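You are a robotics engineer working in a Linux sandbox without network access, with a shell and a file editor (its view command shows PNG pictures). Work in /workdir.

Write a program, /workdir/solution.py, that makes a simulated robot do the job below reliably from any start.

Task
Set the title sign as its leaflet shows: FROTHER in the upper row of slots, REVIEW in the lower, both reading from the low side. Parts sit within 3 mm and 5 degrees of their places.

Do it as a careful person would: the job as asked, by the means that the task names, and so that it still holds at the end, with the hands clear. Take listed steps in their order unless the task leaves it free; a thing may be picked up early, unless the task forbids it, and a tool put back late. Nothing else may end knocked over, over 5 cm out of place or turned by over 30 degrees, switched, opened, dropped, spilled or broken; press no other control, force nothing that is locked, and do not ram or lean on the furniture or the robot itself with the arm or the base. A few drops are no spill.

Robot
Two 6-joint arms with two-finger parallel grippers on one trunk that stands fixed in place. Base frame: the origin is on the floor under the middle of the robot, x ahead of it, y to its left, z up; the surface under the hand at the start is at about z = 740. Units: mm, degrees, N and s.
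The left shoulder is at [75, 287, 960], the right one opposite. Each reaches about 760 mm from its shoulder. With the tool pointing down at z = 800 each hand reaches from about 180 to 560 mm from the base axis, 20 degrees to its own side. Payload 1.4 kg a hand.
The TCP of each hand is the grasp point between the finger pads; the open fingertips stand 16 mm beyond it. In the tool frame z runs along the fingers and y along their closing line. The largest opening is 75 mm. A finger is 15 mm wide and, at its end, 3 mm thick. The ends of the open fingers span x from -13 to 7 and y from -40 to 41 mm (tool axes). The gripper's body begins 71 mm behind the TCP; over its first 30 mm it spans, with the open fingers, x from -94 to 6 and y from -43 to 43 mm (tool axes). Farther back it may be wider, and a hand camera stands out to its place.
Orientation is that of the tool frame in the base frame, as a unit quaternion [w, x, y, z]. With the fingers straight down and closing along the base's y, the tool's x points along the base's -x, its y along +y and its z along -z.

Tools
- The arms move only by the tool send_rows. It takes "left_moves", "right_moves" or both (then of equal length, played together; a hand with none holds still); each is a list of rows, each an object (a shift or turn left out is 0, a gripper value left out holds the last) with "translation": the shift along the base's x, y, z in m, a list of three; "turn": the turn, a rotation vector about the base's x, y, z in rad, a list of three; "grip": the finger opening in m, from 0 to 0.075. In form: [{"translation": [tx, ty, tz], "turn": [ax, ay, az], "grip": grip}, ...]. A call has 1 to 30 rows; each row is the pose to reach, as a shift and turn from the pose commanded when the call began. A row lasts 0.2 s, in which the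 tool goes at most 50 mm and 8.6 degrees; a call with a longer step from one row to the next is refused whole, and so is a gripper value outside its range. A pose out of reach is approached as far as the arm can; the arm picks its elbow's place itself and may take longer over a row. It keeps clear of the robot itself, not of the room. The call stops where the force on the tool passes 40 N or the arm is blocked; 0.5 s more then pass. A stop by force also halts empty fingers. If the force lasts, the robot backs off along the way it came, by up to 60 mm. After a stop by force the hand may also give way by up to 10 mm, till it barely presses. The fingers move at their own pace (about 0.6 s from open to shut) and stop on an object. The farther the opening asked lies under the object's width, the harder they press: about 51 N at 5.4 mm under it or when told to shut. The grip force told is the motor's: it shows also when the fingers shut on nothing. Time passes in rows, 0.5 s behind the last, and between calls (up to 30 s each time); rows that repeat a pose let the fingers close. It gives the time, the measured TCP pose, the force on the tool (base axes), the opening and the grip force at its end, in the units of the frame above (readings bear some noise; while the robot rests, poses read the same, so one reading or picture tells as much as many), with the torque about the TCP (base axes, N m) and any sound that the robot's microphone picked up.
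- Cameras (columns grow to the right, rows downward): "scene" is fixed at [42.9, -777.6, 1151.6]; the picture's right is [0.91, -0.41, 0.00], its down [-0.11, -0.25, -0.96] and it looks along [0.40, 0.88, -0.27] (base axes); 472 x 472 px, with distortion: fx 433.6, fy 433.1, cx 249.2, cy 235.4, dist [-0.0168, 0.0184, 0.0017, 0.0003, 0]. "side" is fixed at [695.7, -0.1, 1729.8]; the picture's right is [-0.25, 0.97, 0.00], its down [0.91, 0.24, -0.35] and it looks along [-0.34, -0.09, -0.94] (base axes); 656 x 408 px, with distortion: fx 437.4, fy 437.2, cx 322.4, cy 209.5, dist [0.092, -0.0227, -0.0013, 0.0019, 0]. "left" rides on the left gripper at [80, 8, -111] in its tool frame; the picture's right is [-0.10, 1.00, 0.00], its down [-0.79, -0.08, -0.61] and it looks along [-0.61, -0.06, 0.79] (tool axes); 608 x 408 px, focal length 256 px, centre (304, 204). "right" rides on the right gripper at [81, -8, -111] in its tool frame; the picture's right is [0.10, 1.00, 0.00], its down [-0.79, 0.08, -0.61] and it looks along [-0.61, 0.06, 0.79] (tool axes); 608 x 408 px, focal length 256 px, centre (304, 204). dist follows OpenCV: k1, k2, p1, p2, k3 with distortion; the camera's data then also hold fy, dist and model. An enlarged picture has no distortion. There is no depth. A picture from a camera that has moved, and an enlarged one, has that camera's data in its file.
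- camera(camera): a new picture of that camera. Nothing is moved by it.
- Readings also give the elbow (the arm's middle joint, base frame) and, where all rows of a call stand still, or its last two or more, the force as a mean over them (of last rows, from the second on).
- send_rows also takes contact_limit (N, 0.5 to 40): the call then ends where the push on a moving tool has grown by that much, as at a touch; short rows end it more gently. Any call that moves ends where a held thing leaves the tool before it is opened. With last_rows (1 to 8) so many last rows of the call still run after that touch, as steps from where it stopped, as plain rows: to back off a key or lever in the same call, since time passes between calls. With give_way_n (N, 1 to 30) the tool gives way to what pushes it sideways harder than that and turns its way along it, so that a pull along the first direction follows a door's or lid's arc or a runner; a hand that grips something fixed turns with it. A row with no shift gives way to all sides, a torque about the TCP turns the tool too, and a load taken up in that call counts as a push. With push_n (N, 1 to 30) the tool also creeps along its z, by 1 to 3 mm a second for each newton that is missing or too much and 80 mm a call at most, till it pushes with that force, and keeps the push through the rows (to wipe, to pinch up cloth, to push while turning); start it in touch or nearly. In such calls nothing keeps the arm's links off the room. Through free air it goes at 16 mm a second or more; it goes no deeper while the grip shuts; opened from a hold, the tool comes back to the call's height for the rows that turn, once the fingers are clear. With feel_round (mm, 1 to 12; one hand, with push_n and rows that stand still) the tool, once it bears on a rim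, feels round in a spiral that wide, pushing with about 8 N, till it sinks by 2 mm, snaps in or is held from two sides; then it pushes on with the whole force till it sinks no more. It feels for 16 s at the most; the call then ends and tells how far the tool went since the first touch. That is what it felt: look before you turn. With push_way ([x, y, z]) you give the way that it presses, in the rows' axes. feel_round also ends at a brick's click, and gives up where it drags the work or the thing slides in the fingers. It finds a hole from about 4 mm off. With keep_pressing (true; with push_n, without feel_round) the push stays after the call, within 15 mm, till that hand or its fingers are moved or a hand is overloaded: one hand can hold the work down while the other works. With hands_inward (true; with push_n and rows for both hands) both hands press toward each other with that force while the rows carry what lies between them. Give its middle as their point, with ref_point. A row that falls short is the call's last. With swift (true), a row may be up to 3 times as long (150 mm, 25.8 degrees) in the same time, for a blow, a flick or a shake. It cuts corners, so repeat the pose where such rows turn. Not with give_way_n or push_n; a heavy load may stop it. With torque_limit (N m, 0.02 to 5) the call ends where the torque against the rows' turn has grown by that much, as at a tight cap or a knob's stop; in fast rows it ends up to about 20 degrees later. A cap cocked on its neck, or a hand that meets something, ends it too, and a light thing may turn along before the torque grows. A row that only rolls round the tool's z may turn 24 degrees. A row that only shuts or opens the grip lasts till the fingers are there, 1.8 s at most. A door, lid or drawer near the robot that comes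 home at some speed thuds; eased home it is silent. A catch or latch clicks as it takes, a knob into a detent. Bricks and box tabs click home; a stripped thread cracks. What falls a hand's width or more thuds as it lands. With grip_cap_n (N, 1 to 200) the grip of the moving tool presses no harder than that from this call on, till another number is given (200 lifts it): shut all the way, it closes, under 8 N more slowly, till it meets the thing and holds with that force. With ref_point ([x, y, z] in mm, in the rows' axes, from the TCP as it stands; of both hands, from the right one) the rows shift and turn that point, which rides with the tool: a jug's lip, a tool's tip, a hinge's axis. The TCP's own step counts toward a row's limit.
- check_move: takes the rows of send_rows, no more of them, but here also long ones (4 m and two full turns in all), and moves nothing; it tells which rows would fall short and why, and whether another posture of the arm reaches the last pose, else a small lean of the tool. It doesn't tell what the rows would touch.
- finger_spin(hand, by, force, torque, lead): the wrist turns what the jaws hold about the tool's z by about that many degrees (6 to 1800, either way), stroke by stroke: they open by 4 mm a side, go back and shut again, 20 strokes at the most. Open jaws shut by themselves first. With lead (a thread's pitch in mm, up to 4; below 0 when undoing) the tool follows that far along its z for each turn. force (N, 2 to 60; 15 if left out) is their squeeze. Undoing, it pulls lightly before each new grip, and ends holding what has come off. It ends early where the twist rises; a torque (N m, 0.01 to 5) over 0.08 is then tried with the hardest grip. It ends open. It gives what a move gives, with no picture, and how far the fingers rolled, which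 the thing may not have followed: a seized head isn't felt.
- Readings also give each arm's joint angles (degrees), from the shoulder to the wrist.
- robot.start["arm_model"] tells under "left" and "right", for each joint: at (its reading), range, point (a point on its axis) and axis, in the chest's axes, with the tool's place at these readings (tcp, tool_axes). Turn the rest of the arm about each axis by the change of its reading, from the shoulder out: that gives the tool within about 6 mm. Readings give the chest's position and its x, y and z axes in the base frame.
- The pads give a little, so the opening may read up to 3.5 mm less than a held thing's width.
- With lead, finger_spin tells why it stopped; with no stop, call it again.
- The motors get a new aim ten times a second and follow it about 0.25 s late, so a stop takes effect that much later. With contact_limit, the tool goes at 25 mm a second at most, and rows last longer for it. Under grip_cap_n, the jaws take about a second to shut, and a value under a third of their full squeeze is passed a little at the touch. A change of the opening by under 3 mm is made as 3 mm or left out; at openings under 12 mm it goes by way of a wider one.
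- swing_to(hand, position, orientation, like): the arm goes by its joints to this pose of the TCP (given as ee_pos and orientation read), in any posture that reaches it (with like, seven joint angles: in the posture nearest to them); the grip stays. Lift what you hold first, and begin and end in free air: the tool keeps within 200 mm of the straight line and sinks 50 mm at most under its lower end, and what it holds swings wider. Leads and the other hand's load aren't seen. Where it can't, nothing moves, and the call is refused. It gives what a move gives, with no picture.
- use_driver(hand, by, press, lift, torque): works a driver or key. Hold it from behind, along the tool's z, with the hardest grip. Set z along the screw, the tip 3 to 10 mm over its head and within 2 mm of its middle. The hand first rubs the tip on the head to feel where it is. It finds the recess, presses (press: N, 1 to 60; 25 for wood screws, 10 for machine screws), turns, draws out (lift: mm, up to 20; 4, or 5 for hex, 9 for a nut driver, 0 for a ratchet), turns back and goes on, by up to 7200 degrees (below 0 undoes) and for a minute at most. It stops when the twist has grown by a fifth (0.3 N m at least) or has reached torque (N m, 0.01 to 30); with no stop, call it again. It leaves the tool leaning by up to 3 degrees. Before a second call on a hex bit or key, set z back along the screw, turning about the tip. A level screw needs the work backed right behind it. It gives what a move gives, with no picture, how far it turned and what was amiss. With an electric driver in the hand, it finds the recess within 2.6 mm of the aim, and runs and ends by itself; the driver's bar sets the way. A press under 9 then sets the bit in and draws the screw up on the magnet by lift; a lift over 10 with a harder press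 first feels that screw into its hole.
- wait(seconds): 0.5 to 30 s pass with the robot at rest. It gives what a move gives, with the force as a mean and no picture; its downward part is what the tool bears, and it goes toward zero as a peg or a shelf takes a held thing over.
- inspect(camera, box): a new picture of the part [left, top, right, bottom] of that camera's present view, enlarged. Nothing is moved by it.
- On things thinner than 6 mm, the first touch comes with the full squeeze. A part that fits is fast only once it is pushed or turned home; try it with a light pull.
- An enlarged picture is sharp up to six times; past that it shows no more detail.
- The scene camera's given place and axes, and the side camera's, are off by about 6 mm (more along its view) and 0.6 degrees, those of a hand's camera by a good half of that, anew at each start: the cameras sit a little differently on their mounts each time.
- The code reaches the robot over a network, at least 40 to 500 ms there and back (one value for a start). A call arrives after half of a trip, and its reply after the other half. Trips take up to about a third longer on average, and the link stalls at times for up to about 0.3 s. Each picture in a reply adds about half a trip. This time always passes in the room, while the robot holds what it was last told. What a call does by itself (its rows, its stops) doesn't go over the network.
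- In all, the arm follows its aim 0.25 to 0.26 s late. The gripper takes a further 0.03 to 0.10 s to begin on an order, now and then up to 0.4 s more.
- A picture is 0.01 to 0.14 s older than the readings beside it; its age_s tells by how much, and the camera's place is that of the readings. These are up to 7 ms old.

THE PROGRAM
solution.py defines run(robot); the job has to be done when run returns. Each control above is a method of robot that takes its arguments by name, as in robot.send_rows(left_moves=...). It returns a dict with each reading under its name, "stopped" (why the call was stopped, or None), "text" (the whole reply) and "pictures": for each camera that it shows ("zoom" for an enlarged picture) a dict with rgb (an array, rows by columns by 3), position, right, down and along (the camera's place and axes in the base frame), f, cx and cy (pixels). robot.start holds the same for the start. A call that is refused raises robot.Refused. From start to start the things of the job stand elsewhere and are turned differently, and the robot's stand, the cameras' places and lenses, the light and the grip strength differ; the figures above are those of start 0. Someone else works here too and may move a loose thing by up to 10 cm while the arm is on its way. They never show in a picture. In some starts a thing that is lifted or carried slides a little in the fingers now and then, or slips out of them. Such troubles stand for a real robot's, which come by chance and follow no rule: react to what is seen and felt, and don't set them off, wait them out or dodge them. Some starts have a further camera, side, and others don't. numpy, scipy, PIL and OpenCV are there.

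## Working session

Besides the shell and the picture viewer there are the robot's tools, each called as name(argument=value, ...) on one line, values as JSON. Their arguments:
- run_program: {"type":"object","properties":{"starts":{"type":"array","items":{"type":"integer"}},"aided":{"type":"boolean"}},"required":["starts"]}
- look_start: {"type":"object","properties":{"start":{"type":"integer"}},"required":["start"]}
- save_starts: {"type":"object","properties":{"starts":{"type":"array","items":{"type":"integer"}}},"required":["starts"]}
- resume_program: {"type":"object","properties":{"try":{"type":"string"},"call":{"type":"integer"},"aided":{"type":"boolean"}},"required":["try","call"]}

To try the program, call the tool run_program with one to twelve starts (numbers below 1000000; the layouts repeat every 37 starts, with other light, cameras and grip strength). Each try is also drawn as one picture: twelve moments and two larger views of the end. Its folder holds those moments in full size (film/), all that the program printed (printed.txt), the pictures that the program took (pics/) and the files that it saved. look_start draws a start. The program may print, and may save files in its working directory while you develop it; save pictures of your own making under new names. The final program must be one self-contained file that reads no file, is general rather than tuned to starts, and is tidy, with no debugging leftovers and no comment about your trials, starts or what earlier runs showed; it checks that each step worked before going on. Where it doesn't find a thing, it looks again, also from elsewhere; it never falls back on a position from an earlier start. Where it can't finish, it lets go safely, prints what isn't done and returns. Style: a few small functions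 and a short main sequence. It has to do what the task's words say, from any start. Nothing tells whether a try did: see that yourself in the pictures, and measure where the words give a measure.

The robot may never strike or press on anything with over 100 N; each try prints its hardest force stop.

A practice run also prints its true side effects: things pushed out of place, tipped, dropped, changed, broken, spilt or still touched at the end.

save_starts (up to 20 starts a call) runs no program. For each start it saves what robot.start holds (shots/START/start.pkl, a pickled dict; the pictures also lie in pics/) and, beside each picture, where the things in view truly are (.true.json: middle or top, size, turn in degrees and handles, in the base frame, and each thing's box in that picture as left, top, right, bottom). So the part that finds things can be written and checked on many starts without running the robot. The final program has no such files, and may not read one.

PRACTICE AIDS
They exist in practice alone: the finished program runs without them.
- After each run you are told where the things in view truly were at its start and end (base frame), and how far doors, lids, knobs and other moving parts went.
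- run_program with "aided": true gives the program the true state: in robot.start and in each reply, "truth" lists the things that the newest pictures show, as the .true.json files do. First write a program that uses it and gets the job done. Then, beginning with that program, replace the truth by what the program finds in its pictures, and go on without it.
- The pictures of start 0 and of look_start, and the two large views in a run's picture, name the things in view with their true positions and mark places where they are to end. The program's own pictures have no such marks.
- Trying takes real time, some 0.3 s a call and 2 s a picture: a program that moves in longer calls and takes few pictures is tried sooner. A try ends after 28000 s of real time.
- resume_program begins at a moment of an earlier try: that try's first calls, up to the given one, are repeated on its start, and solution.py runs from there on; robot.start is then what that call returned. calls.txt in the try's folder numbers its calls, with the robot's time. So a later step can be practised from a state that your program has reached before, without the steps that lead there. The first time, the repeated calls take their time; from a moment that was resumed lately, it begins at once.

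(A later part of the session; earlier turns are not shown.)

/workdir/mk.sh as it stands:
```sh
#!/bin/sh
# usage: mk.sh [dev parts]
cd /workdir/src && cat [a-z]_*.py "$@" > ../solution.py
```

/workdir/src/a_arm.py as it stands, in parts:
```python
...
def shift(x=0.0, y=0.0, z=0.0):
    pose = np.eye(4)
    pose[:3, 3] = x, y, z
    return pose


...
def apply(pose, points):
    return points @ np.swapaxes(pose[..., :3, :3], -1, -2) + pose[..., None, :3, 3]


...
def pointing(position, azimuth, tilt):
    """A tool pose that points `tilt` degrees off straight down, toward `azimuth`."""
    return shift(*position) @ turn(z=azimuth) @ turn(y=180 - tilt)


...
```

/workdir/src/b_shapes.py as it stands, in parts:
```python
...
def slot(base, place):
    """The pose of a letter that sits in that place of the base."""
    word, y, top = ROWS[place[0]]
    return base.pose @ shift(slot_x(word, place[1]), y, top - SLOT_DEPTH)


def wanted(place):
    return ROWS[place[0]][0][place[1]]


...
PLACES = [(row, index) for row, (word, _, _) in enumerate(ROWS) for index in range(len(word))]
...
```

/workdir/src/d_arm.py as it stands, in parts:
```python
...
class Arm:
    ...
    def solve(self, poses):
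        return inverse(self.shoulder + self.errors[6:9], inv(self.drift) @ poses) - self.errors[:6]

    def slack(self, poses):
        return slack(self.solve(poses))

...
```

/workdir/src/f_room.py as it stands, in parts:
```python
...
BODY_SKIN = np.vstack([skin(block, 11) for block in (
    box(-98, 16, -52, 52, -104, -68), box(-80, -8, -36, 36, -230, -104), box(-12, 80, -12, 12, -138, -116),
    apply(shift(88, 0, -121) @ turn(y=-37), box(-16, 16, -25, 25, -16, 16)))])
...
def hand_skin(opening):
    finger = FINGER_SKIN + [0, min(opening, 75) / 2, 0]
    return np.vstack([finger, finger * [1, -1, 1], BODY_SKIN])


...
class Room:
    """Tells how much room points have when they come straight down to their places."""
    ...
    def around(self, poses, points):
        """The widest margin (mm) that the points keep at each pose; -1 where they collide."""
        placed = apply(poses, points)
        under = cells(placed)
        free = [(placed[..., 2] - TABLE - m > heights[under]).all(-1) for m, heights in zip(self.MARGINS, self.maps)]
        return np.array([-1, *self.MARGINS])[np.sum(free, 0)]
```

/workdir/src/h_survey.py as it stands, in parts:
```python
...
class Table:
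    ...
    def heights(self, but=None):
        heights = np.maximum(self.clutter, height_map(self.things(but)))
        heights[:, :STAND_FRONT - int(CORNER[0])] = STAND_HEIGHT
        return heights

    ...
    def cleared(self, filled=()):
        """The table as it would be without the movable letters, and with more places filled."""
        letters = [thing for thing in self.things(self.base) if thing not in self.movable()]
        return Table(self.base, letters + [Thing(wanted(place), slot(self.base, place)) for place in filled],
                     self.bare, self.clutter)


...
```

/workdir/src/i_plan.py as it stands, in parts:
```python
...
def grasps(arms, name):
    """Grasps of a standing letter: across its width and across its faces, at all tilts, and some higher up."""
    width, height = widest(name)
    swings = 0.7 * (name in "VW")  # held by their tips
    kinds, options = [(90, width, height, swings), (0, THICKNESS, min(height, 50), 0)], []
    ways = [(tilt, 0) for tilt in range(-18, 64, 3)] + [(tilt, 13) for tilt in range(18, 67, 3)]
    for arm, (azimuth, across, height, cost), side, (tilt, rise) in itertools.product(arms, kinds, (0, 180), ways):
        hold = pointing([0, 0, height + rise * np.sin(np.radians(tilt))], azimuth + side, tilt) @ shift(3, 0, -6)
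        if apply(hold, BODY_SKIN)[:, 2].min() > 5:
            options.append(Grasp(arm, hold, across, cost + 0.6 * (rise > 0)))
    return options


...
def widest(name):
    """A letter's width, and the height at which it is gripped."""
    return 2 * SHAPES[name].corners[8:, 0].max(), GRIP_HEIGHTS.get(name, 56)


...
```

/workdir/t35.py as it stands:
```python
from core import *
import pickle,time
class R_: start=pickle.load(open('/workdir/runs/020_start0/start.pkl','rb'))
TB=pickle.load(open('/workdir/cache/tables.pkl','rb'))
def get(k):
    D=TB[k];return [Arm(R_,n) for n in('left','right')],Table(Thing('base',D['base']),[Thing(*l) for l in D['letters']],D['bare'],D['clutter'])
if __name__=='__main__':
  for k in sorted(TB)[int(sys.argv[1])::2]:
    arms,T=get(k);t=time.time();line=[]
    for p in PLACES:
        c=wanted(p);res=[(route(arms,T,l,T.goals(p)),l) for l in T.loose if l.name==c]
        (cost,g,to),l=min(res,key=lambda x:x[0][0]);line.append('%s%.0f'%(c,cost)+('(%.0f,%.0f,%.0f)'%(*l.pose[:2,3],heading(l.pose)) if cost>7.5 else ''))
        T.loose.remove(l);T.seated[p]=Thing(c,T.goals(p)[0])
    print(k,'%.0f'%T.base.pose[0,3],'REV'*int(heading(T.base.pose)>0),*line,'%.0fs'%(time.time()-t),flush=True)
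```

```bash
cd /workdir; cat > t66.py <<'EOF'
from t35 import *
arms,T=get(19);T.base.pose=shift(-10)@T.base.pose
for p in [(0,1),(0,2),(0,3)]:
  S=T.cleared(PLACES[:p[1]]);room=Room(S.heights());goal=slot(S.base,p);w,h=widest(wanted(p));print(wanted(p),goal[:3,3])
  for arm in arms:
    for rise in (0,13):
        out=[]
        for tilt in range(51,73,3):
            hold=pointing([0,0,h+rise*np.sin(np.radians(tilt))],90,tilt)@shift(3,0,-6);t=goal@hold
            q=arm.solve(t);out.append('%d:%.0f/%.0f m%d low%.0f'%(tilt,arm.slack(t),arm.slack(shift(z=25)@t),room.around(t,hand_skin(w+6)),apply(hold,BODY_SKIN)[:,2].min()))
        print(' ',arm.name,rise,*out,sep=' | ')
  print(q)
EOF
OMP_NUM_THREADS=1 python3 t66.py 2>&1 | sed 's/np.float64//g'
```

```text
R [713.43   6.12 810.  ]
  | left | 0 | 51:-59/-62 m4 low42 | 54:-53/-56 m4 low34 | 57:-45/-48 m4 low25 | 60:-35/-39 m4 low16 | 63:-6/-24 m4 low7 | 66:6/3 m4 low-2 | 69:14/12 m4 low-10 | 72:19/18 m4 low-19
  | left | 13 | 51:-60/-63 m4 low52 | 54:-54/-57 m4 low44 | 57:-46/-50 m4 low36 | 60:-37/-41 m4 low27 | 63:-11/-29 m4 low19 | 66:5/1 m4 low10 | 69:13/10 m4 low2 | 72:18/17 m4 low-6
  | right | 0 | 51:-64/-66 m4 low42 | 54:-57/-60 m4 low34 | 57:-51/-53 m4 low25 | 60:-43/-46 m4 low16 | 63:-33/-37 m4 low7 | 66:-4/-15 m4 low-2 | 69:6/4 m4 low-10 | 72:13/12 m4 low-19
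  | right | 13 | 51:-65/-67 m4 low52 | 54:-58/-61 m4 low44 | 57:-52/-55 m4 low36 | 60:-44/-48 m4 low27 | 63:-34/-39 m4 low19 | 66:-7/-25 m4 low10 | 69:5/2 m4 low2 | 72:12/10 m4 low-6
[31.43 72.71 28.37 -3.94 29.99 10.81]
O [713.22 -36.88 810.  ]
  | left | 0 | 51:-71/-74 m4 low38 | 54:-66/-68 m4 low30 | 57:-61/-63 m4 low21 | 60:-55/-57 m4 low12 | 63:-49/-51 m4 low3 | 66:-42/-44 m4 low-6 | 69:-33/-36 m4 low-14 | 72:-10/-21 m4 low-23
  | left | 13 | 51:-72/-75 m4 low48 | 54:-67/-69 m4 low40 | 57:-62/-64 m4 low32 | 60:-56/-58 m4 low23 | 63:-50/-52 m4 low15 | 66:-43/-45 m4 low6 | 69:-34/-37 m4 low-2 | 72:-12/-25 m4 low-10
  | right | 0 | 51:-49/-53 m4 low38 | 54:-40/-44 m4 low30 | 57:-24/-32 m4 low21 | 60:4/-1 m4 low12 | 63:13/10 m4 low3 | 66:19/18 m4 low-6 | 69:24/23 m4 low-14 | 72:28/28 m4 low-23
  | right | 13 | 51:-51/-54 m4 low48 | 54:-42/-46 m4 low40 | 57:-28/-35 m4 low32 | 60:2/-5 m4 low23 | 63:12/9 m4 low15 | 66:19/16 m4 low6 | 69:24/22 m4 low-2 | 72:28/27 m4 low-10
[ 27.73  65.47  44.08 -13.11  26.53   9.33]
T [713.01 -79.88 810.  ]
  | left | 0 | 51:-84/-86 m4 low49 | 54:-79/-81 m4 low41 | 57:-75/-77 m4 low32 | 60:-70/-72 m4 low23 | 63:-66/-67 m4 low14 | 66:-61/-63 m4 low5 | 69:-57/-58 m4 low-3 | 72:-52/-53 m4 low-12
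  | left | 13 | 51:-84/-87 m4 low59 | 54:-80/-82 m4 low51 | 57:-76/-78 m4 low43 | 60:-71/-73 m4 low34 | 63:-66/-68 m4 low26 | 66:-62/-64 m4 low17 | 69:-57/-59 m4 low9 | 72:-53/-54 m4 low1
  | right | 0 | 51:-32/-39 m4 low49 | 54:1/-9 m4 low41 | 57:12/8 m4 low32 | 60:20/17 m4 low23 | 63:26/24 m4 low14 | 66:31/29 m4 low5 | 69:35/34 m4 low-3 | 72:38/37 m4 low-12
  | right | 13 | 51:-35/-41 m4 low59 | 54:-2/-25 m4 low51 | 57:11/5 m4 low43 | 60:19/15 m4 low34 | 63:25/22 m4 low26 | 66:30/28 m4 low17 | 69:34/33 m4 low9 | 72:38/37 m4 low1
[ 23.76  59.27  53.96 -17.41  22.8    7.85]
```

```bash
cd /workdir; sed -i 's/for tilt in range(18, 67, 3)\]/for tilt in range(18, 70, 3)]/; s/BODY_SKIN)\[:, 2\].min() > 5/BODY_SKIN)[:, 2].min() > 0/' src/i_plan.py; OMP_NUM_THREADS=1 timeout 500 python3 sim.py 0 19 | cut -c1-300; ./mk.sh dev_common.py; python3 -c "import solution"; mkdir -p bak/src7; cp src/* bak/src7
```

```text
19  688 |fFrRoOTHErRrReEVIeEW| 20 36s
```

run_program(starts=[19,20,15,17], aided=true)

```text
start 19: the program ran to its end; ended at 860 s after 391 calls; force stops 0; side effects: none; picture: runs/027_start19/film.png
truly, at the start (base frame, mm): stepped sign base middle [688.0, -75.0, 781.0], turned -91.0 degrees; f letter block middle [471.0, -319.0, 771.0], turned -25.0 degrees; r letter block middle [402.0, -207.0, 771.0], turned 45.0 degrees; o letter block middle [401.0, -120.0, 771.0], turned -118.0 degrees; t letter block middle [459.0, -117.0, 771.0], turned 164.0 degrees; h letter block middle [461.0, -29.0, 771.0], turned 125.0 degrees; e letter block middle [527.0, 35.0, 771.0], turned -72.0 degrees; r letter block middle [593.0, 24.0, 771.0], turned 158.0 degrees; r letter block middle [536.0, -144.0, 771.0], turned 137.0 degrees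; e letter block middle [373.0, -358.0, 771.0], turned 100.0 degrees; v letter block middle [570.0, -330.0, 771.0], turned -86.0 degrees; i letter block middle [600.0, -145.0, 771.0], turned -81.0 degrees; e letter block middle [483.0, -195.0, 771.0], turned -107.0 degrees; w letter block middle [467.0, 40.0, 771.0], turned -107.0 degrees; orange t-shirt middle [410.0, 395.0, 749.0], its own corners (two of the hem, then the upper outer ends) [[438.0, 410.0, 748.0], [516.0, 489.0, 755.0], [490.0, 170.0, 741.0], [511.0, 462.0, 748.0]], the middle of its top edge [534.0, 425.0, 742.0], 46% lying open; capsule sleeve middle [445.0, -515.0, 760.0], turned 0.0 degrees
truly, at the end (base frame, mm): stepped sign base middle [684.0, -76.0, 781.0], turned -91.0 degrees; f letter block middle [712.0, 52.0, 842.0], turned -91.0 degrees; r letter block middle [706.0, -205.0, 842.0], turned -91.0 degrees; o letter block middle [710.0, -33.0, 842.0], turned -91.0 degrees; t letter block middle [709.0, -76.0, 842.0], turned 89.0 degrees; h letter block middle [708.0, -119.0, 842.0], turned 89.0 degrees; e letter block middle [659.0, -11.0, 782.0], turned -90.0 degrees; r letter block middle [660.0, 32.0, 782.0], turned -91.0 degrees; r letter block middle [711.0, 9.0, 842.0], turned -91.0 degrees; e letter block middle [656.0, -140.0, 782.0], turned -91.0 degrees; v letter block middle [658.0, -54.0, 782.0], turned -91.0 degrees; i letter block middle [657.0, -97.0, 782.0], turned -91.0 degrees; e letter block middle [707.0, -162.0, 842.0], turned -91.0 degrees; w letter block middle [655.0, -183.0, 782.0], turned -90.0 degrees; tamper box middle [435.0, -425.0, 760.0], turned 0.0 degrees; l letter block middle [380.0, -280.0, 771.0], turned -71.0 degrees
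The sign is set.

start 20: the program ran to its end; ended at 1461 s after 691 calls; force stops 0; side effects: none; picture: runs/027_start20/film.png
truly, at the start (base frame, mm): stepped sign base middle [542.0, 19.0, 781.0], turned 79.0 degrees; f letter block middle [294.0, 133.0, 771.0], turned 19.0 degrees; r letter block middle [519.0, -306.0, 771.0], turned 109.0 degrees; o letter block middle [527.0, -247.0, 771.0], turned -115.0 degrees; t letter block middle [332.0, -236.0, 771.0], turned 18.0 degrees; h letter block middle [269.0, 84.0, 771.0], turned 159.0 degrees; e letter block middle [320.0, -98.0, 771.0], turned 99.0 degrees; r letter block middle [395.0, 43.0, 771.0], turned -5.0 degrees; r letter block middle [407.0, 87.0, 771.0], turned -29.0 degrees; e letter block middle [325.0, 53.0, 771.0], turned -63.0 degrees; v letter block middle [418.0, -218.0, 771.0], turned -86.0 degrees; i letter block middle [485.0, -169.0, 771.0], turned 177.0 degrees; e letter block middle [407.0, -100.0, 771.0], turned 129.0 degrees; w letter block middle [381.0, -40.0, 771.0], turned 161.0 degrees; capsule sleeve middle [345.0, -465.0, 760.0], turned 0.0 degrees; p letter block middle [280.0, -5.0, 771.0], turned -75.0 degrees
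truly, at the end (base frame, mm): stepped sign base middle [525.0, 15.0, 781.0], turned 81.0 degrees; f letter block middle [480.0, -109.0, 842.0], turned 81.0 degrees; r letter block middle [535.0, -95.0, 782.0], turned 81.0 degrees; o letter block middle [494.0, -24.0, 842.0], turned -99.0 degrees; t letter block middle [500.0, 18.0, 842.0], turned 81.0 degrees; h letter block middle [507.0, 61.0, 842.0], turned -99.0 degrees; e letter block middle [514.0, 104.0, 842.0], turned 81.0 degrees; r letter block middle [487.0, -66.0, 842.0], turned 81.0 degrees; r letter block middle [521.0, 146.0, 842.0], turned 81.0 degrees; e letter block middle [562.0, 74.0, 782.0], turned 81.0 degrees; v letter block middle [549.0, -10.0, 782.0], turned 81.0 degrees; i letter block middle [555.0, 32.0, 782.0], turned -99.0 degrees; e letter block middle [542.0, -53.0, 782.0], turned 81.0 degrees; w letter block middle [569.0, 117.0, 782.0], turned -99.0 degrees; address label middle [505.0, -410.0, 815.0], turned -90.0 degrees; tamper box middle [335.0, -375.0, 760.0], turned 0.0 degrees
Looking again, as the O has shifted in the hand.
Looking again, as the base is not where it was.
Looking again, as the base is not where it was.
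The sign is set.

start 15: the program ran to its end; ended at 2292 s after 1007 calls; force stops 0; side effects: none; picture: runs/027_start15/film.png
truly, at the start (base frame, mm): stepped sign base middle [687.0, 73.0, 781.0], turned 92.0 degrees; f letter block middle [361.0, 226.0, 771.0], turned 156.0 degrees; r letter block middle [517.0, -241.0, 771.0], turned -28.0 degrees; o letter block middle [528.0, 79.0, 771.0], turned -18.0 degrees; t letter block middle [528.0, -171.0, 771.0], turned 15.0 degrees; h letter block middle [581.0, 76.0, 771.0], turned 111.0 degrees; e letter block middle [412.0, -77.0, 771.0], turned 151.0 degrees; r letter block middle [696.0, -178.0, 771.0], turned 158.0 degrees; r letter block middle [516.0, 27.0, 771.0], turned 6.0 degrees; e letter block middle [465.0, 216.0, 771.0], turned 90.0 degrees; v letter block middle [358.0, -204.0, 771.0], turned -137.0 degrees; i letter block middle [594.0, -203.0, 771.0], turned -35.0 degrees; e letter block middle [402.0, 170.0, 771.0], turned -131.0 degrees; w letter block middle [535.0, -109.0, 771.0], turned 147.0 degrees; p letter block middle [380.0, 95.0, 771.0], turned -75.0 degrees; brown carton left bottom flap middle [413.0, -510.0, 748.0], turned to 0.0 degrees (shut 90.0, open 0.0)
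truly, at the end (base frame, mm): stepped sign base middle [670.0, 65.0, 781.0], turned 92.0 degrees; f letter block middle [651.0, -65.0, 842.0], turned 92.0 degrees; r letter block middle [640.0, 193.0, 842.0], turned 92.0 degrees; o letter block middle [647.0, 21.0, 842.0], turned -87.0 degrees; t letter block middle [646.0, 64.0, 842.0], turned 92.0 degrees; h letter block middle [644.0, 107.0, 842.0], turned 92.0 degrees; e letter block middle [700.0, 2.0, 782.0], turned 92.0 degrees; r letter block middle [702.0, -41.0, 782.0], turned 92.0 degrees; r letter block middle [649.0, -22.0, 842.0], turned 93.0 degrees; e letter block middle [642.0, 150.0, 842.0], turned 92.0 degrees; v letter block middle [698.0, 45.0, 782.0], turned -88.0 degrees; i letter block middle [696.0, 88.0, 782.0], turned 92.0 degrees; e letter block middle [695.0, 131.0, 782.0], turned 93.0 degrees; w letter block middle [693.0, 173.0, 782.0], turned 92.0 degrees; capsule sleeve middle [445.0, -365.0, 760.0], turned 0.0 degrees; tamper box middle [435.0, -275.0, 760.0], turned 0.0 degrees
truly, parts that move: brown carton left bottom flap turns from 90 (shut) to 0 (open) degrees: 0 at the start, 0 to 0 on the way, 0 at the end
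Looking again, as the F doesn't go into its slot.
Looking again, as a move ended early: stopped in row 14 (right hand): the held thing left the tool; the commanded pose is now the measured one.
The sign is set.

start 17: the program ran to its end; ended at 1021 s after 461 calls; force stops 0; side effects: none; picture: runs/027_start17/film.png
truly, at the start (base frame, mm): stepped sign base middle [604.0, -137.0, 781.0], turned 91.0 degrees; f letter block middle [441.0, -140.0, 771.0], turned -100.0 degrees; r letter block middle [492.0, -33.0, 771.0], turned 35.0 degrees; o letter block middle [351.0, 82.0, 771.0], turned 63.0 degrees; t letter block middle [509.0, -311.0, 771.0], turned 124.0 degrees; h letter block middle [483.0, -87.0, 771.0], turned -70.0 degrees; e letter block middle [511.0, -368.0, 771.0], turned 71.0 degrees; r letter block middle [461.0, -242.0, 771.0], turned -122.0 degrees; r letter block middle [654.0, 72.0, 771.0], turned -153.0 degrees; e letter block middle [409.0, 80.0, 771.0], turned 95.0 degrees; v letter block middle [396.0, -298.0, 771.0], turned -177.0 degrees; i letter block middle [568.0, 79.0, 771.0], turned 34.0 degrees; e letter block middle [344.0, -175.0, 771.0], turned -143.0 degrees; w letter block middle [364.0, -112.0, 771.0], turned -120.0 degrees; l letter block middle [380.0, -230.0, 771.0], turned -71.0 degrees; p letter block middle [380.0, -5.0, 771.0], turned -75.0 degrees
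truly, at the end (base frame, mm): stepped sign base middle [591.0, -133.0, 781.0], turned 91.0 degrees; f letter block middle [567.0, -262.0, 842.0], turned 90.0 degrees; r letter block middle [567.0, -219.0, 842.0], turned 89.0 degrees; o letter block middle [566.0, -176.0, 842.0], turned 89.0 degrees; t letter block middle [566.0, -133.0, 842.0], turned 91.0 degrees; h letter block middle [566.0, -90.0, 842.0], turned -89.0 degrees; e letter block middle [618.0, -68.0, 782.0], turned 91.0 degrees; r letter block middle [619.0, -240.0, 782.0], turned 91.0 degrees; r letter block middle [565.0, -4.0, 842.0], turned 90.0 degrees; e letter block middle [565.0, -47.0, 842.0], turned 91.0 degrees; v letter block middle [618.0, -154.0, 782.0], turned 90.0 degrees; i letter block middle [618.0, -111.0, 782.0], turned 91.0 degrees; e letter block middle [619.0, -197.0, 782.0], turned 90.0 degrees; w letter block middle [617.0, -25.0, 782.0], turned -89.0 degrees; tamper box middle [435.0, -375.0, 760.0], turned 0.0 degrees; orange t-shirt middle [410.0, 445.0, 749.0], its own corners (two of the hem, then the upper outer ends) [[438.0, 460.0, 748.0], [516.0, 539.0, 755.0], [490.0, 220.0, 741.0], [511.0, 512.0, 748.0]], the middle of its top edge [534.0, 475.0, 742.0], 46% lying open
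The sign is set.
```

```bash
cd /workdir && ls && wc -l src/*.py && cat mk.sh && cat dev_common.py
```

```text
__pycache__
bak
cache
cal.pkl
cal12.pkl
core.py
dev.py
ed.py
fall.py
fing.pkl
kin.py
letters.pkl
lib0.py
lib7.py
mk.sh
mounts.pkl
o0
o1
pics
plot.py
rec.py
reg.pkl
replay.py
runs
sh.py
shots
sim.py
solution.py
src
start0
t1.py
t10.py
t11.py
t12.py
t13.py
t14.py
t15.py
t16.py
t17.py
t18.py
t18b.py
t19.py
t2.py
t20.py
t21.py
t22.py
t23.py
t24.py
t25.py
t26.py
t27.py
t28.py
t29.py
t3.py
t30.py
t31.py
t32.py
t33.py
t34.py
t35.py
t36.py
t37.py
t38.py
t39.py
t4.py
t40.py
t41.py
t42.py
t43.py
t44.py
t45.py
t46.py
t47.py
t48.py
t49.py
t5.py
t50.py
t51.py
t52.py
t53.py
t54.py
t55.py
t6.py
t60.py
t61.py
t62.py
t63.py
t64.py
t65.py
t66.py
t7.py
t8.py
t9.py
v
vis0.py
   118 src/a_arm.py
   152 src/b_shapes.py
   147 src/c_sight.py
   165 src/d_arm.py
    13 src/dev_chk.py
    42 src/dev_common.py
    21 src/dev_dither.py
    31 src/dev_drop.py
    36 src/dev_ins.py
    18 src/dev_lag.py
    15 src/dev_stair.py
    59 src/dev_survey.py
    41 src/dev_survey2.py
    17 src/dev_try1.py
    95 src/e_survey.py
    63 src/f_room.py
   217 src/g_letters.py
   151 src/h_survey.py
   142 src/i_plan.py
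   349 src/j_work.py
   113 src/k_main.py
  2005 total
#!/bin/sh
# usage: mk.sh [dev parts]
cd /workdir/src && cat [a-z]_*.py "$@" > ../solution.pycat: dev_common.py: No such file or directory
```

```bash
cd /workdir && cat src/a_arm.py src/b_shapes.py src/c_sight.py
```

```text
"""Sets the title sign: FROTHER in the upper row of slots, REVIEW in the lower.

Poses are 4 x 4 matrices in mm. A letter's frame has x along its reading direction, y toward its
back and z up from its sole; the sign base's frame is laid out the same way.
"""
import itertools
from collections import Counter

import cv2
import numpy as np
from numpy.linalg import inv, norm
from scipy import ndimage
from scipy.optimize import least_squares, linear_sum_assignment
from scipy.sparse import csr_array
from scipy.sparse.csgraph import dijkstra
from scipy.spatial import ConvexHull, KDTree
from scipy.spatial.transform import Rotation

TABLE = 740.0
CORNER, CELLS = np.array([60.0, -600.0]), (1200, 780)  # the map of the table: its origin, its size in mm (y, x)


class Trouble(Exception):
    """A step could not be done or did not work."""


# ---------------------------------------------------------------- poses

def shift(x=0.0, y=0.0, z=0.0):
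    pose = np.eye(4)
    pose[:3, 3] = x, y, z
    return pose


def twist(six):
    """The pose of a shift (mm) and a rotation vector (rad)."""
    pose = shift(*six[:3])
    pose[:3, :3] = cv2.Rodrigues(np.array(six[3:], float))[0]
    return pose


def untwist(pose):
    return np.r_[pose[:3, 3], Rotation.from_matrix(pose[:3, :3]).as_rotvec()]


def turn(x=0.0, y=0.0, z=0.0):
    return twist(np.radians([0, 0, 0, x, y, z]))


def standing(x, y, yaw):
    return shift(x, y, TABLE) @ turn(z=yaw)


def stands(pose):
    return pose[2, 2] > 0.98


def on_base(pose):
    return stands(pose) and pose[2, 3] > TABLE + 8


def heading(pose):
    return np.degrees(np.arctan2(pose[1, 0], pose[0, 0]))


def apply(pose, points):
    return points @ np.swapaxes(pose[..., :3, :3], -1, -2) + pose[..., None, :3, 3]


def blend(a, b, parts):
    """The poses on the straight way from a (left out) to b."""
    step = untwist(inv(a) @ b)
    return [a @ twist(step * (i + 1) / parts) for i in range(parts)]


def pointing(position, azimuth, tilt):
    """A tool pose that points `tilt` degrees off straight down, toward `azimuth`."""
    return shift(*position) @ turn(z=azimuth) @ turn(y=180 - tilt)


# ---------------------------------------------------------------- kinematics
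# Joints, in degrees: pan, shoulder, elbow bend, wrist pitch, wrist yaw, roll.

UPPER_ARM, FOREARM, WRIST, CRANK, SHOULDER_OUT = 264.0, 252.2, 74.0, 13.76, 20.0
WRIST_TO_TCP = np.array([44.0, 0.0, 166.3])
LOWEST = np.array([-120, -45, 0, -88, -88, -118])
HIGHEST = np.array([120, 118, 150, 88, 88, 118])


def forward(shoulder, q):
    upper, fore, hand = np.radians(np.cumsum([q[1], q[2], q[3] + CRANK]))
    out, up = np.array([UPPER_ARM, FOREARM, WRIST]) @ [[np.sin(a), np.cos(a)] for a in (upper, fore, hand)]
    wrist = shift(*shoulder) @ turn(z=q[0]) @ shift(SHOULDER_OUT + out, 0, up)
    return wrist @ turn(y=np.degrees(hand)) @ turn(x=q[4]) @ turn(z=q[5]) @ shift(*WRIST_TO_TCP)


def inverse(shoulder, poses):
    """Joints for one pose or a stack of them; the elbow bend is negative out of reach."""
    axes = poses[..., :3, :3]
    x, y, z = np.moveaxis(poses[..., :3, 3] - axes @ WRIST_TO_TCP - shoulder, -1, 0)
    pan = np.arctan2(y, x)
    cos, sin = np.cos(pan)[..., None], np.sin(pan)[..., None]
    out, across = cos * axes[..., 0, :] + sin * axes[..., 1, :], cos * axes[..., 1, :] - sin * axes[..., 0, :]
    hand = np.arctan2(out[..., 2], axes[..., 2, 2]) % (2 * np.pi)
    r, h = np.hypot(x, y) - SHOULDER_OUT - WRIST * np.sin(hand), z - WRIST * np.cos(hand)
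    cos_bend = (r * r + h * h - UPPER_ARM ** 2 - FOREARM ** 2) / (2 * UPPER_ARM * FOREARM)
    bend = np.arccos(np.clip(cos_bend, -1, 1))
    upper = np.arctan2(r, h) - np.arctan2(FOREARM * np.sin(bend), UPPER_ARM + FOREARM * np.cos(bend))
    q = [pan, upper, bend - np.sqrt(2 * np.maximum(cos_bend - 1, 0)), hand - upper - bend - np.radians(CRANK),
         -np.arcsin(np.clip(across[..., 2], -1, 1)), np.arctan2(across[..., 0], across[..., 1])]
    return np.degrees(np.stack(q, -1))


def slack(q):
    """Degrees left before a joint's end, a straight elbow or a folded wrist."""
    keep_off = np.array([0, 0, 16, 0, 12, 0])
    return np.minimum(q - LOWEST - keep_off, HIGHEST - keep_off - q).min(-1)



# ---------------------------------------------------------------- shapes

def box(x0, x1, y0, y1, z0, z1):
    return np.array(list(itertools.product((x0, x1), (y0, y1), (z0, z1))), float)


class Shape:
    """A union of convex pieces, with points `spacing` apart along its sharp edges."""

    def __init__(self, pieces, spacing):
        self.pieces, self.corners = pieces, np.vstack(pieces)
        self.middle = (self.corners.min(0) + self.corners.max(0)) / 2
        self.radius = norm(self.corners - self.middle, axis=1).max()
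        hulls = [ConvexHull(piece) for piece in pieces]
        faces = [np.unique(hull.equations.round(5) + 0.0, axis=0) for hull in hulls]
        self.planes = np.array([np.resize(f, (max(map(len, faces)), 4)) for f in faces], np.float32)
        samples = []
        for hull in hulls:
            for (i, k), j in np.ndenumerate(hull.neighbors):
                one, other = hull.equations[[i, j], :3]
                if j > i and one @ other < 0.95:
                    a, b = hull.points[np.delete(hull.simplices[i], k)]
                    count = max(1, round(norm(b - a) / spacing))
                    samples += [(a + (b - a) * (n + 0.5) / count, (b - a) / norm(b - a), one, other)
                                for n in range(count)]
        points, ways, one, other = np.array(samples).transpose(1, 0, 2)
        cos = (one * other).sum(1, keepdims=True)
        outer = np.all([self.gap(points + 0.05 * a - 0.2 * (b - cos * a) / np.sqrt(1 - cos * cos)) > 0
                        for a, b in ((one, other), (other, one))], axis=0)
        self.points, self.ways, self.faces = points[outer], ways[outer], np.array([one[outer], other[outer]])
        self.creases = (cos[outer, 0] < 0.8) & (self.faces[..., 2].min(0) < 0.5)

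    def facing(self, eye):
        """Points and directions of the contours and creases that are turned toward the eye."""
        one, other = ((eye - self.points) * self.faces).sum(2) > 0
        chosen = (one != other) | one & self.creases
        return self.points[chosen], self.ways[chosen]

    def heights(self, points):
        heights = self.planes[..., :3].reshape(-1, 3) @ points.astype(np.float32).T
        return heights.reshape(*self.planes.shape[:2], -1) + self.planes[..., 3:]

    def gap(self, points):
        """How far each point lies outside (a lower bound; negative inside)."""
        return self.heights(points).max(1).min(0)

    def hides(self, points, eye):
        ways = (eye - points) / norm(eye - points, axis=1, keepdims=True)
        hidden = norm(np.cross(self.middle - points, ways), axis=1) < self.radius
        if hidden.any():
            near, far = self.heights((points + 0.4 * ways)[hidden]), self.heights(eye[None])
            part = near / (near - far + 1e-9)
            enter = np.where(near > 0, np.where(far > 0, 2, part), 0).max(1)
            hidden[hidden] = (enter < np.where((near <= 0) & (far > 0), part, 1).min(1)).any(0)
        return hidden


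def letter_shapes():
    def stroke(*corners):
        return np.array([[x, y, FOOT_HEIGHT + z] for x, z in corners for y in (-6, 6)], float)

    def bar(x0, x1, z0, z1):
        return stroke((x0, z0), (x1, z0), (x1, z1), (x0, z1))

    def slant(top, bottom, width, height=46):
        return stroke((top, height), (top + width, height), (bottom + width, 0), (bottom, 0))

    def bow(x, z, radius, first):
        angles = np.radians(np.arange(first, first + 181, 30))
        return [stroke(*[(x + r * np.cos(a), z + r * np.sin(a)) for a in pair for r in (radius, radius - 8)])
                for pair in zip(angles, angles[1:])]

    def mirrored(*strokes):
        return [s * [side, 1, 1] for s in strokes for side in (1, -1)]

    stem, sole = bar(-16, -8, 0, 46), bar(-8, 16, 0, 8)
    f = [stem, bar(-8, 16, 38, 46), bar(-8, 11, 19, 27)]
    p = [stem, bar(-8, 2, 38, 46), bar(-8, 2, 18, 26), *bow(2, 32, 14, -90)]
    glyphs = dict(F=f, E=f + [sole], P=p, R=p + [slant(-3.7, 7, 9, 21)], L=[stem, sole],
                  T=[bar(-16, 16, 38, 46), bar(-4, 4, 0, 38)], H=mirrored(stem) + [bar(-8, 8, 19, 27)],
                  I=[bar(-10, 10, 0, 8), bar(-4, 4, 8, 38), bar(-10, 10, 38, 46)],
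                  O=bow(0, 30, 16, 0) + bow(0, 16, 16, 180) + mirrored(bar(8, 16, 16, 30)),
                  V=mirrored(slant(-16, -5.1, 8.1)), W=mirrored(slant(-17.5, -11, 6.1), slant(-3.05, -9.75, 6.1, 34)),
                  foot=[])
    return {name: Shape([FOOT] + strokes, 2.5) for name, strokes in glyphs.items()}


def base_shape():
    def wall(x0, x1, y0, y1, top, bevels):
        crown = np.array([x0, x1, y0, y1]) + 0.9 * np.array(bevels)
        return np.vstack([box(x0, x1, y0, y1, top - SLOT_DEPTH, top - 0.9), box(*crown, top, top)])

    pieces = []
    for (word, y, top), (y0, y1) in zip(ROWS, ((5, 45), (-45, 5))):
        xs = [-156, *[slot_x(word, i) + half for i in range(len(word)) for half in (-18.2, 18.2)], 156]
        pieces += [box(-156, 156, y0, y1, 1.7, top - SLOT_DEPTH), wall(-156, 156, y0, y - 9.7, top, (0, 0, 0, -1)),
                   wall(-156, 156, y + 9.7, y1, top, (0, 0, 1, 0))]
        pieces += [wall(a, b, y0, y1, top, (a > -156, -1 * (b < 156), 0, 0)) for a, b in zip(xs[::2], xs[1::2])]
    return Shape(pieces, 5)


def slot_x(word, index):
    return 43 * (index - (len(word) - 1) / 2)


def slot(base, place):
    """The pose of a letter that sits in that place of the base."""
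    word, y, top = ROWS[place[0]]
    return base.pose @ shift(slot_x(word, place[1]), y, top - SLOT_DEPTH)


def wanted(place):
    return ROWS[place[0]][0][place[1]]


def finger_shape(side):
    sections = [(-5.7, 5.6, 0.15, 2.7, 16), (-18, 6.2, 0.15, 5.4, 1), (-27.6, 6.6, 0.6, 7.2, -10),
                (-36.8, 7.4, 1.1, 10.6, -20), (-45, 8, 1.4, 18.4, -35), (-66, 11, 2, 29, -71)]
    rings = [box(x0, x1, side * y0, side * y1, z, z) for x0, x1, y0, y1, z in sections]
    return Shape([np.vstack(pair) for pair in zip(rings, rings[1:])], 2)


ROWS = [("FROTHER", 25, 82), ("REVIEW", -27, 22)]  # word, y of its slots, height of its step
PLACES = [(row, index) for row, (word, _, _) in enumerate(ROWS) for index in range(len(word))]
SLOT_DEPTH, FOOT_HEIGHT, LETTER_HEIGHT = 12, 16, 62
FOOT = box(-17.5, 17.5, -9, 9, 0.3, FOOT_HEIGHT)
SHAPES = dict(letter_shapes(), base=base_shape(), left=finger_shape(1), right=finger_shape(-1),
              palm=Shape([box(-94, 12, -48, 48, -160, -71)], 10))


class Thing:
    def __init__(self, name, pose):
        self.name, self.shape, self.pose = name, SHAPES[name], pose


def moved(move, things):
    return [Thing(thing.name, move @ thing.pose) for thing in things]


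def corners(thing):
    return apply(thing.pose, thing.shape.corners)


def middle(thing):
    return apply(thing.pose, thing.shape.middle[None])[0]


def gripper(tool, opening):
    return [Thing("left", tool @ shift(y=opening / 2)), Thing("right", tool @ shift(y=-opening / 2)),
            Thing("palm", tool)]


# ---------------------------------------------------------------- fitting shapes to pictures

class View:
    """A picture, where it was taken from, and the gripper's parts that stand in it."""

    def __init__(self, picture, pose, hand=()):
        self.rgb, self.pose, self.focal = picture["rgb"], pose, picture["f"]
        self.centre = np.array([picture["cx"], picture["cy"]]) - 0.5
        self.hand = [(part.name, inv(pose) @ part.pose) for part in hand]
        smooth = cv2.GaussianBlur(self.rgb.astype(np.float32), (0, 0), 0.8)
        light = 8 * (cv2.blur(smooth.mean(2), (21, 21))[..., None] + 20)
        self.slopes = [np.int16(5000 * cv2.Sobel(smooth, -1, *order) / light) for order in ((1, 0), (0, 1))]
        self.grain = np.median(norm(self.slopes[0][::4, ::4] / 5000, axis=2))

    def pixels(self, points):
        local = apply(inv(self.pose), points)
        return local[..., :2] / np.maximum(local[..., 2:], 1) * self.focal + self.centre

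    def flatten(self, image, height, cell=1):
        """The image laid on the map of the table at that height (0 where it doesn't reach)."""
        lens = np.array([[self.focal, 0, self.centre[0]], [0, self.focal, self.centre[1]], [0, 0, 1]])
        plane = np.array([[cell, 0, CORNER[0]], [0, cell, CORNER[1]], [0, 0, TABLE + height], [0, 0, 1]])
        x, y, depth = (np.arange(CELLS[1] // cell, dtype=np.float32) * a + np.arange(CELLS[0] // cell, dtype=np.float32)[:, None] * b + c
                       for a, b, c in (lens @ inv(self.pose)[:3] @ plane).astype(np.float32))
        depth = np.maximum(depth, 1e-3)
        return cv2.remap(image, x / depth, y / depth, cv2.INTER_LINEAR)

    def shows(self, points, others):
        pixels = self.pixels(points)
        shown = ((pixels > 2) & (pixels < np.array(self.rgb.shape[1::-1]) - 3)).all(1)
        for thing in [*others, *[Thing(name, self.pose @ pose) for name, pose in self.hand]]:
            if shown.any():
                into = inv(thing.pose)
                shown[shown] = ~thing.shape.hides(apply(into, points[shown]), (into @ self.pose)[:3, 3])
        return shown


def camera_pose(picture):
    u, _, v = np.linalg.svd(np.column_stack([picture["right"], picture["down"], picture["along"]]))
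    pose = shift(*picture["position"])
    pose[:3, :3] = u @ v
    return pose


def sample(image, pixels):
    grid = pixels.astype(np.float32).reshape(len(pixels), -1, 2)
    values = cv2.remap(image, grid, None, cv2.INTER_LINEAR, borderMode=cv2.BORDER_REPLICATE)
    return values.reshape(*pixels.shape[:-1], *image.shape[2:])


def outline(view, thing, others=()):
    """Points on the thing's visible edges, their pixels, and the edges' normals in the picture."""
    points, ways = thing.shape.facing((inv(thing.pose) @ view.pose)[:3, 3])
    points, ahead = apply(thing.pose, points), apply(thing.pose, points + ways)
    shown = view.shows(points, [thing] + [t for t in others if t is not thing])
    pixels = view.pixels(points[shown])
    ways = view.pixels(ahead[shown]) - pixels
    return points[shown], pixels, ways[:, ::-1] * [1, -1] / norm(ways, axis=1, keepdims=True)


def edges_across(view, pixels, normals, reach):
    """Offsets (px) and strengths (0 to 1) of the picture's edges along each normal."""
    steps, ways = np.arange(-reach - 1, reach + 2), normals[:, ::-1] * [1, -1]
    grid = (pixels[:, None] + steps[:, None] * normals[:, None])[:, :, None] + [[-1.5], [0], [1.5]] * ways[:, None, None]
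    slope_x, slope_y = (sample(slope, grid).mean(2, np.float32) / 5000 for slope in view.slopes)
    across, along = (norm(slope_x * d[:, None, :1] + slope_y * d[:, None, 1:], axis=2) for d in (normals, ways))
    before, here, after = across[:, :-2], across[:, 1:-1], across[:, 2:]
    contrast = np.maximum(here - 1.5 * along[:, 1:-1] - view.grain, 0) * ((here > before) & (here >= after))
    nudge = np.clip((before - after) / (2 * (before - 2 * here + after) - 1e-9), -0.5, 0.5)
    return steps[1:-1] + nudge, contrast / (contrast + 0.02)


def edge_terms(view, thing, others, pivot, reach):
    """For each outline point: nearby edges, and its motion (px) per twist of the thing about the pivot."""
    points, pixels, normals = outline(view, thing, others)
    if not len(points):
        return np.zeros((0, 2 * reach + 1)), np.zeros((0, 2 * reach + 1)), np.zeros((0, 6))
    local = apply(inv(view.pose), points)
    pull = np.c_[normals, -(normals * local[:, :2]).sum(1) / local[:, 2]] * view.focal / local[:, 2:]
    pull = pull @ (inv(pivot) @ view.pose)[:3, :3].T
    return *edges_across(view, pixels, normals, reach), np.c_[pull, np.cross(apply(inv(pivot), points), pull)]


class Fit:
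    """Moves things rigidly together till their outlines lie on the pictures' edges; they stay unchanged.

    `spread` tells how far (mm, degrees) they may be off in the first one's frame. `move` is the
    motion found, `pose` the first one's new pose, and `support` the mean strength of the edges met.
    """

    def __init__(self, views, things, spread, reaches=(8, 5, 3), others=()):
        prior = np.diag(np.r_[spread[:3], np.radians(spread[3:])] ** -2.0)
        self.move, self.pose = np.eye(4), things[0].pose
        others = [thing for thing in others if thing not in things]
        for reach in reaches:
            placed = moved(self.move, things)
            terms = [edge_terms(view, thing, placed + others, self.pose, reach) for view in views for thing in placed]
            offsets, strengths, motion = map(np.concatenate, zip(*terms))
            so_far, step = untwist(inv(things[0].pose) @ self.pose), np.zeros(6)
            for width in np.geomspace(reach / 2, max(reach / 5, 0.7), 6):
                weights = strengths * np.exp(-0.5 * ((offsets - (motion @ step)[:, None]) / width) ** 2)
                weights /= (weights.sum(1, keepdims=True) + 0.15) * (2 * width) ** 2
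                self.certainty = motion.T * weights.sum(1) @ motion
                step = np.linalg.solve(self.certainty + prior, motion.T @ (weights * offsets).sum(1) - prior @ so_far)
            self.pose = self.pose @ twist(step)
            self.move = self.pose @ inv(things[0].pose)
        met = (strengths * np.exp(-0.5 * (offsets - (motion @ step)[:, None]) ** 2)).max(1)
        self.count, self.support = len(met), met.sum() / (len(met) + 10)


def edge_maps(rgb, shrink):
    """Reduced maps, one for each of eight directions, that stand out where the picture has such edges."""
    small = cv2.resize(np.log(rgb + np.float32(20)), None, fx=1 / shrink, fy=1 / shrink, interpolation=cv2.INTER_AREA)
    slope_x, slope_y = cv2.Sobel(small, -1, 1, 0) / 8, cv2.Sobel(small, -1, 0, 1) / 8
    maps = []
    for angle in np.arange(8, dtype=np.float32) * np.float32(np.pi / 8):
        across, along = (norm(slope_x * np.cos(a) + slope_y * np.sin(a), axis=2) for a in (angle, angle + np.pi / 2))
        contrast = np.maximum(across - 1.5 * along, 0)
        strength = contrast / (contrast + 0.03)
        maps.append(cv2.GaussianBlur(strength, (0, 0), 0.8) - cv2.GaussianBlur(strength, (0, 0), 5))
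    return np.array(maps)


def direction_bins(normals):
    return np.round(np.arctan2(normals[:, 1], normals[:, 0]) * 8 / np.pi).astype(int) % 8


def rough_moves(views, things, degrees):
    """Motions of the things that may make up for a camera aimed that far off, the likeliest first."""
    camera, shrink = views[0].pose, max(2, round(views[0].focal / 170))
    span = int(views[0].focal * np.radians(degrees) / shrink)
    maps = [np.pad(edge_maps(view.rgb, shrink), ((0, 0), (span, span + 1), (span, span + 1))) for view in views]
    ray = (inv(camera) @ things[0].pose)[:3, 3]
    ray, found = ray / norm(ray), []
    for roll, depth in itertools.product(np.radians(degrees) * np.linspace(-0.5, 0.5, 5), (-12, 0, 12)):
        change = twist(np.r_[depth * ray, roll * ray])
        votes = np.zeros((2 * span + 1, 2 * span + 1), np.float32)
        for (view, edges), thing in itertools.product(zip(views, maps), moved(camera @ change @ inv(camera), things)):
            _, pixels, normals = outline(view, thing)
            for (x, y), direction in zip(((pixels + 0.5) / shrink).astype(int), direction_bins(normals)):
                votes += edges[direction, y:y + 2 * span + 1, x:x + 2 * span + 1]
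        y, x = np.unravel_index(votes.argmax(), votes.shape)
        aim = ray + np.array([x - span, y - span, 0]) * shrink * ray[2] / views[0].focal
        found.append((votes.max(), camera @ twist(np.r_[0, 0, 0, np.cross(ray, aim / norm(aim))]) @ change @ inv(camera)))
    return [move for _, move in sorted(found, key=lambda pair: -pair[0])]
```

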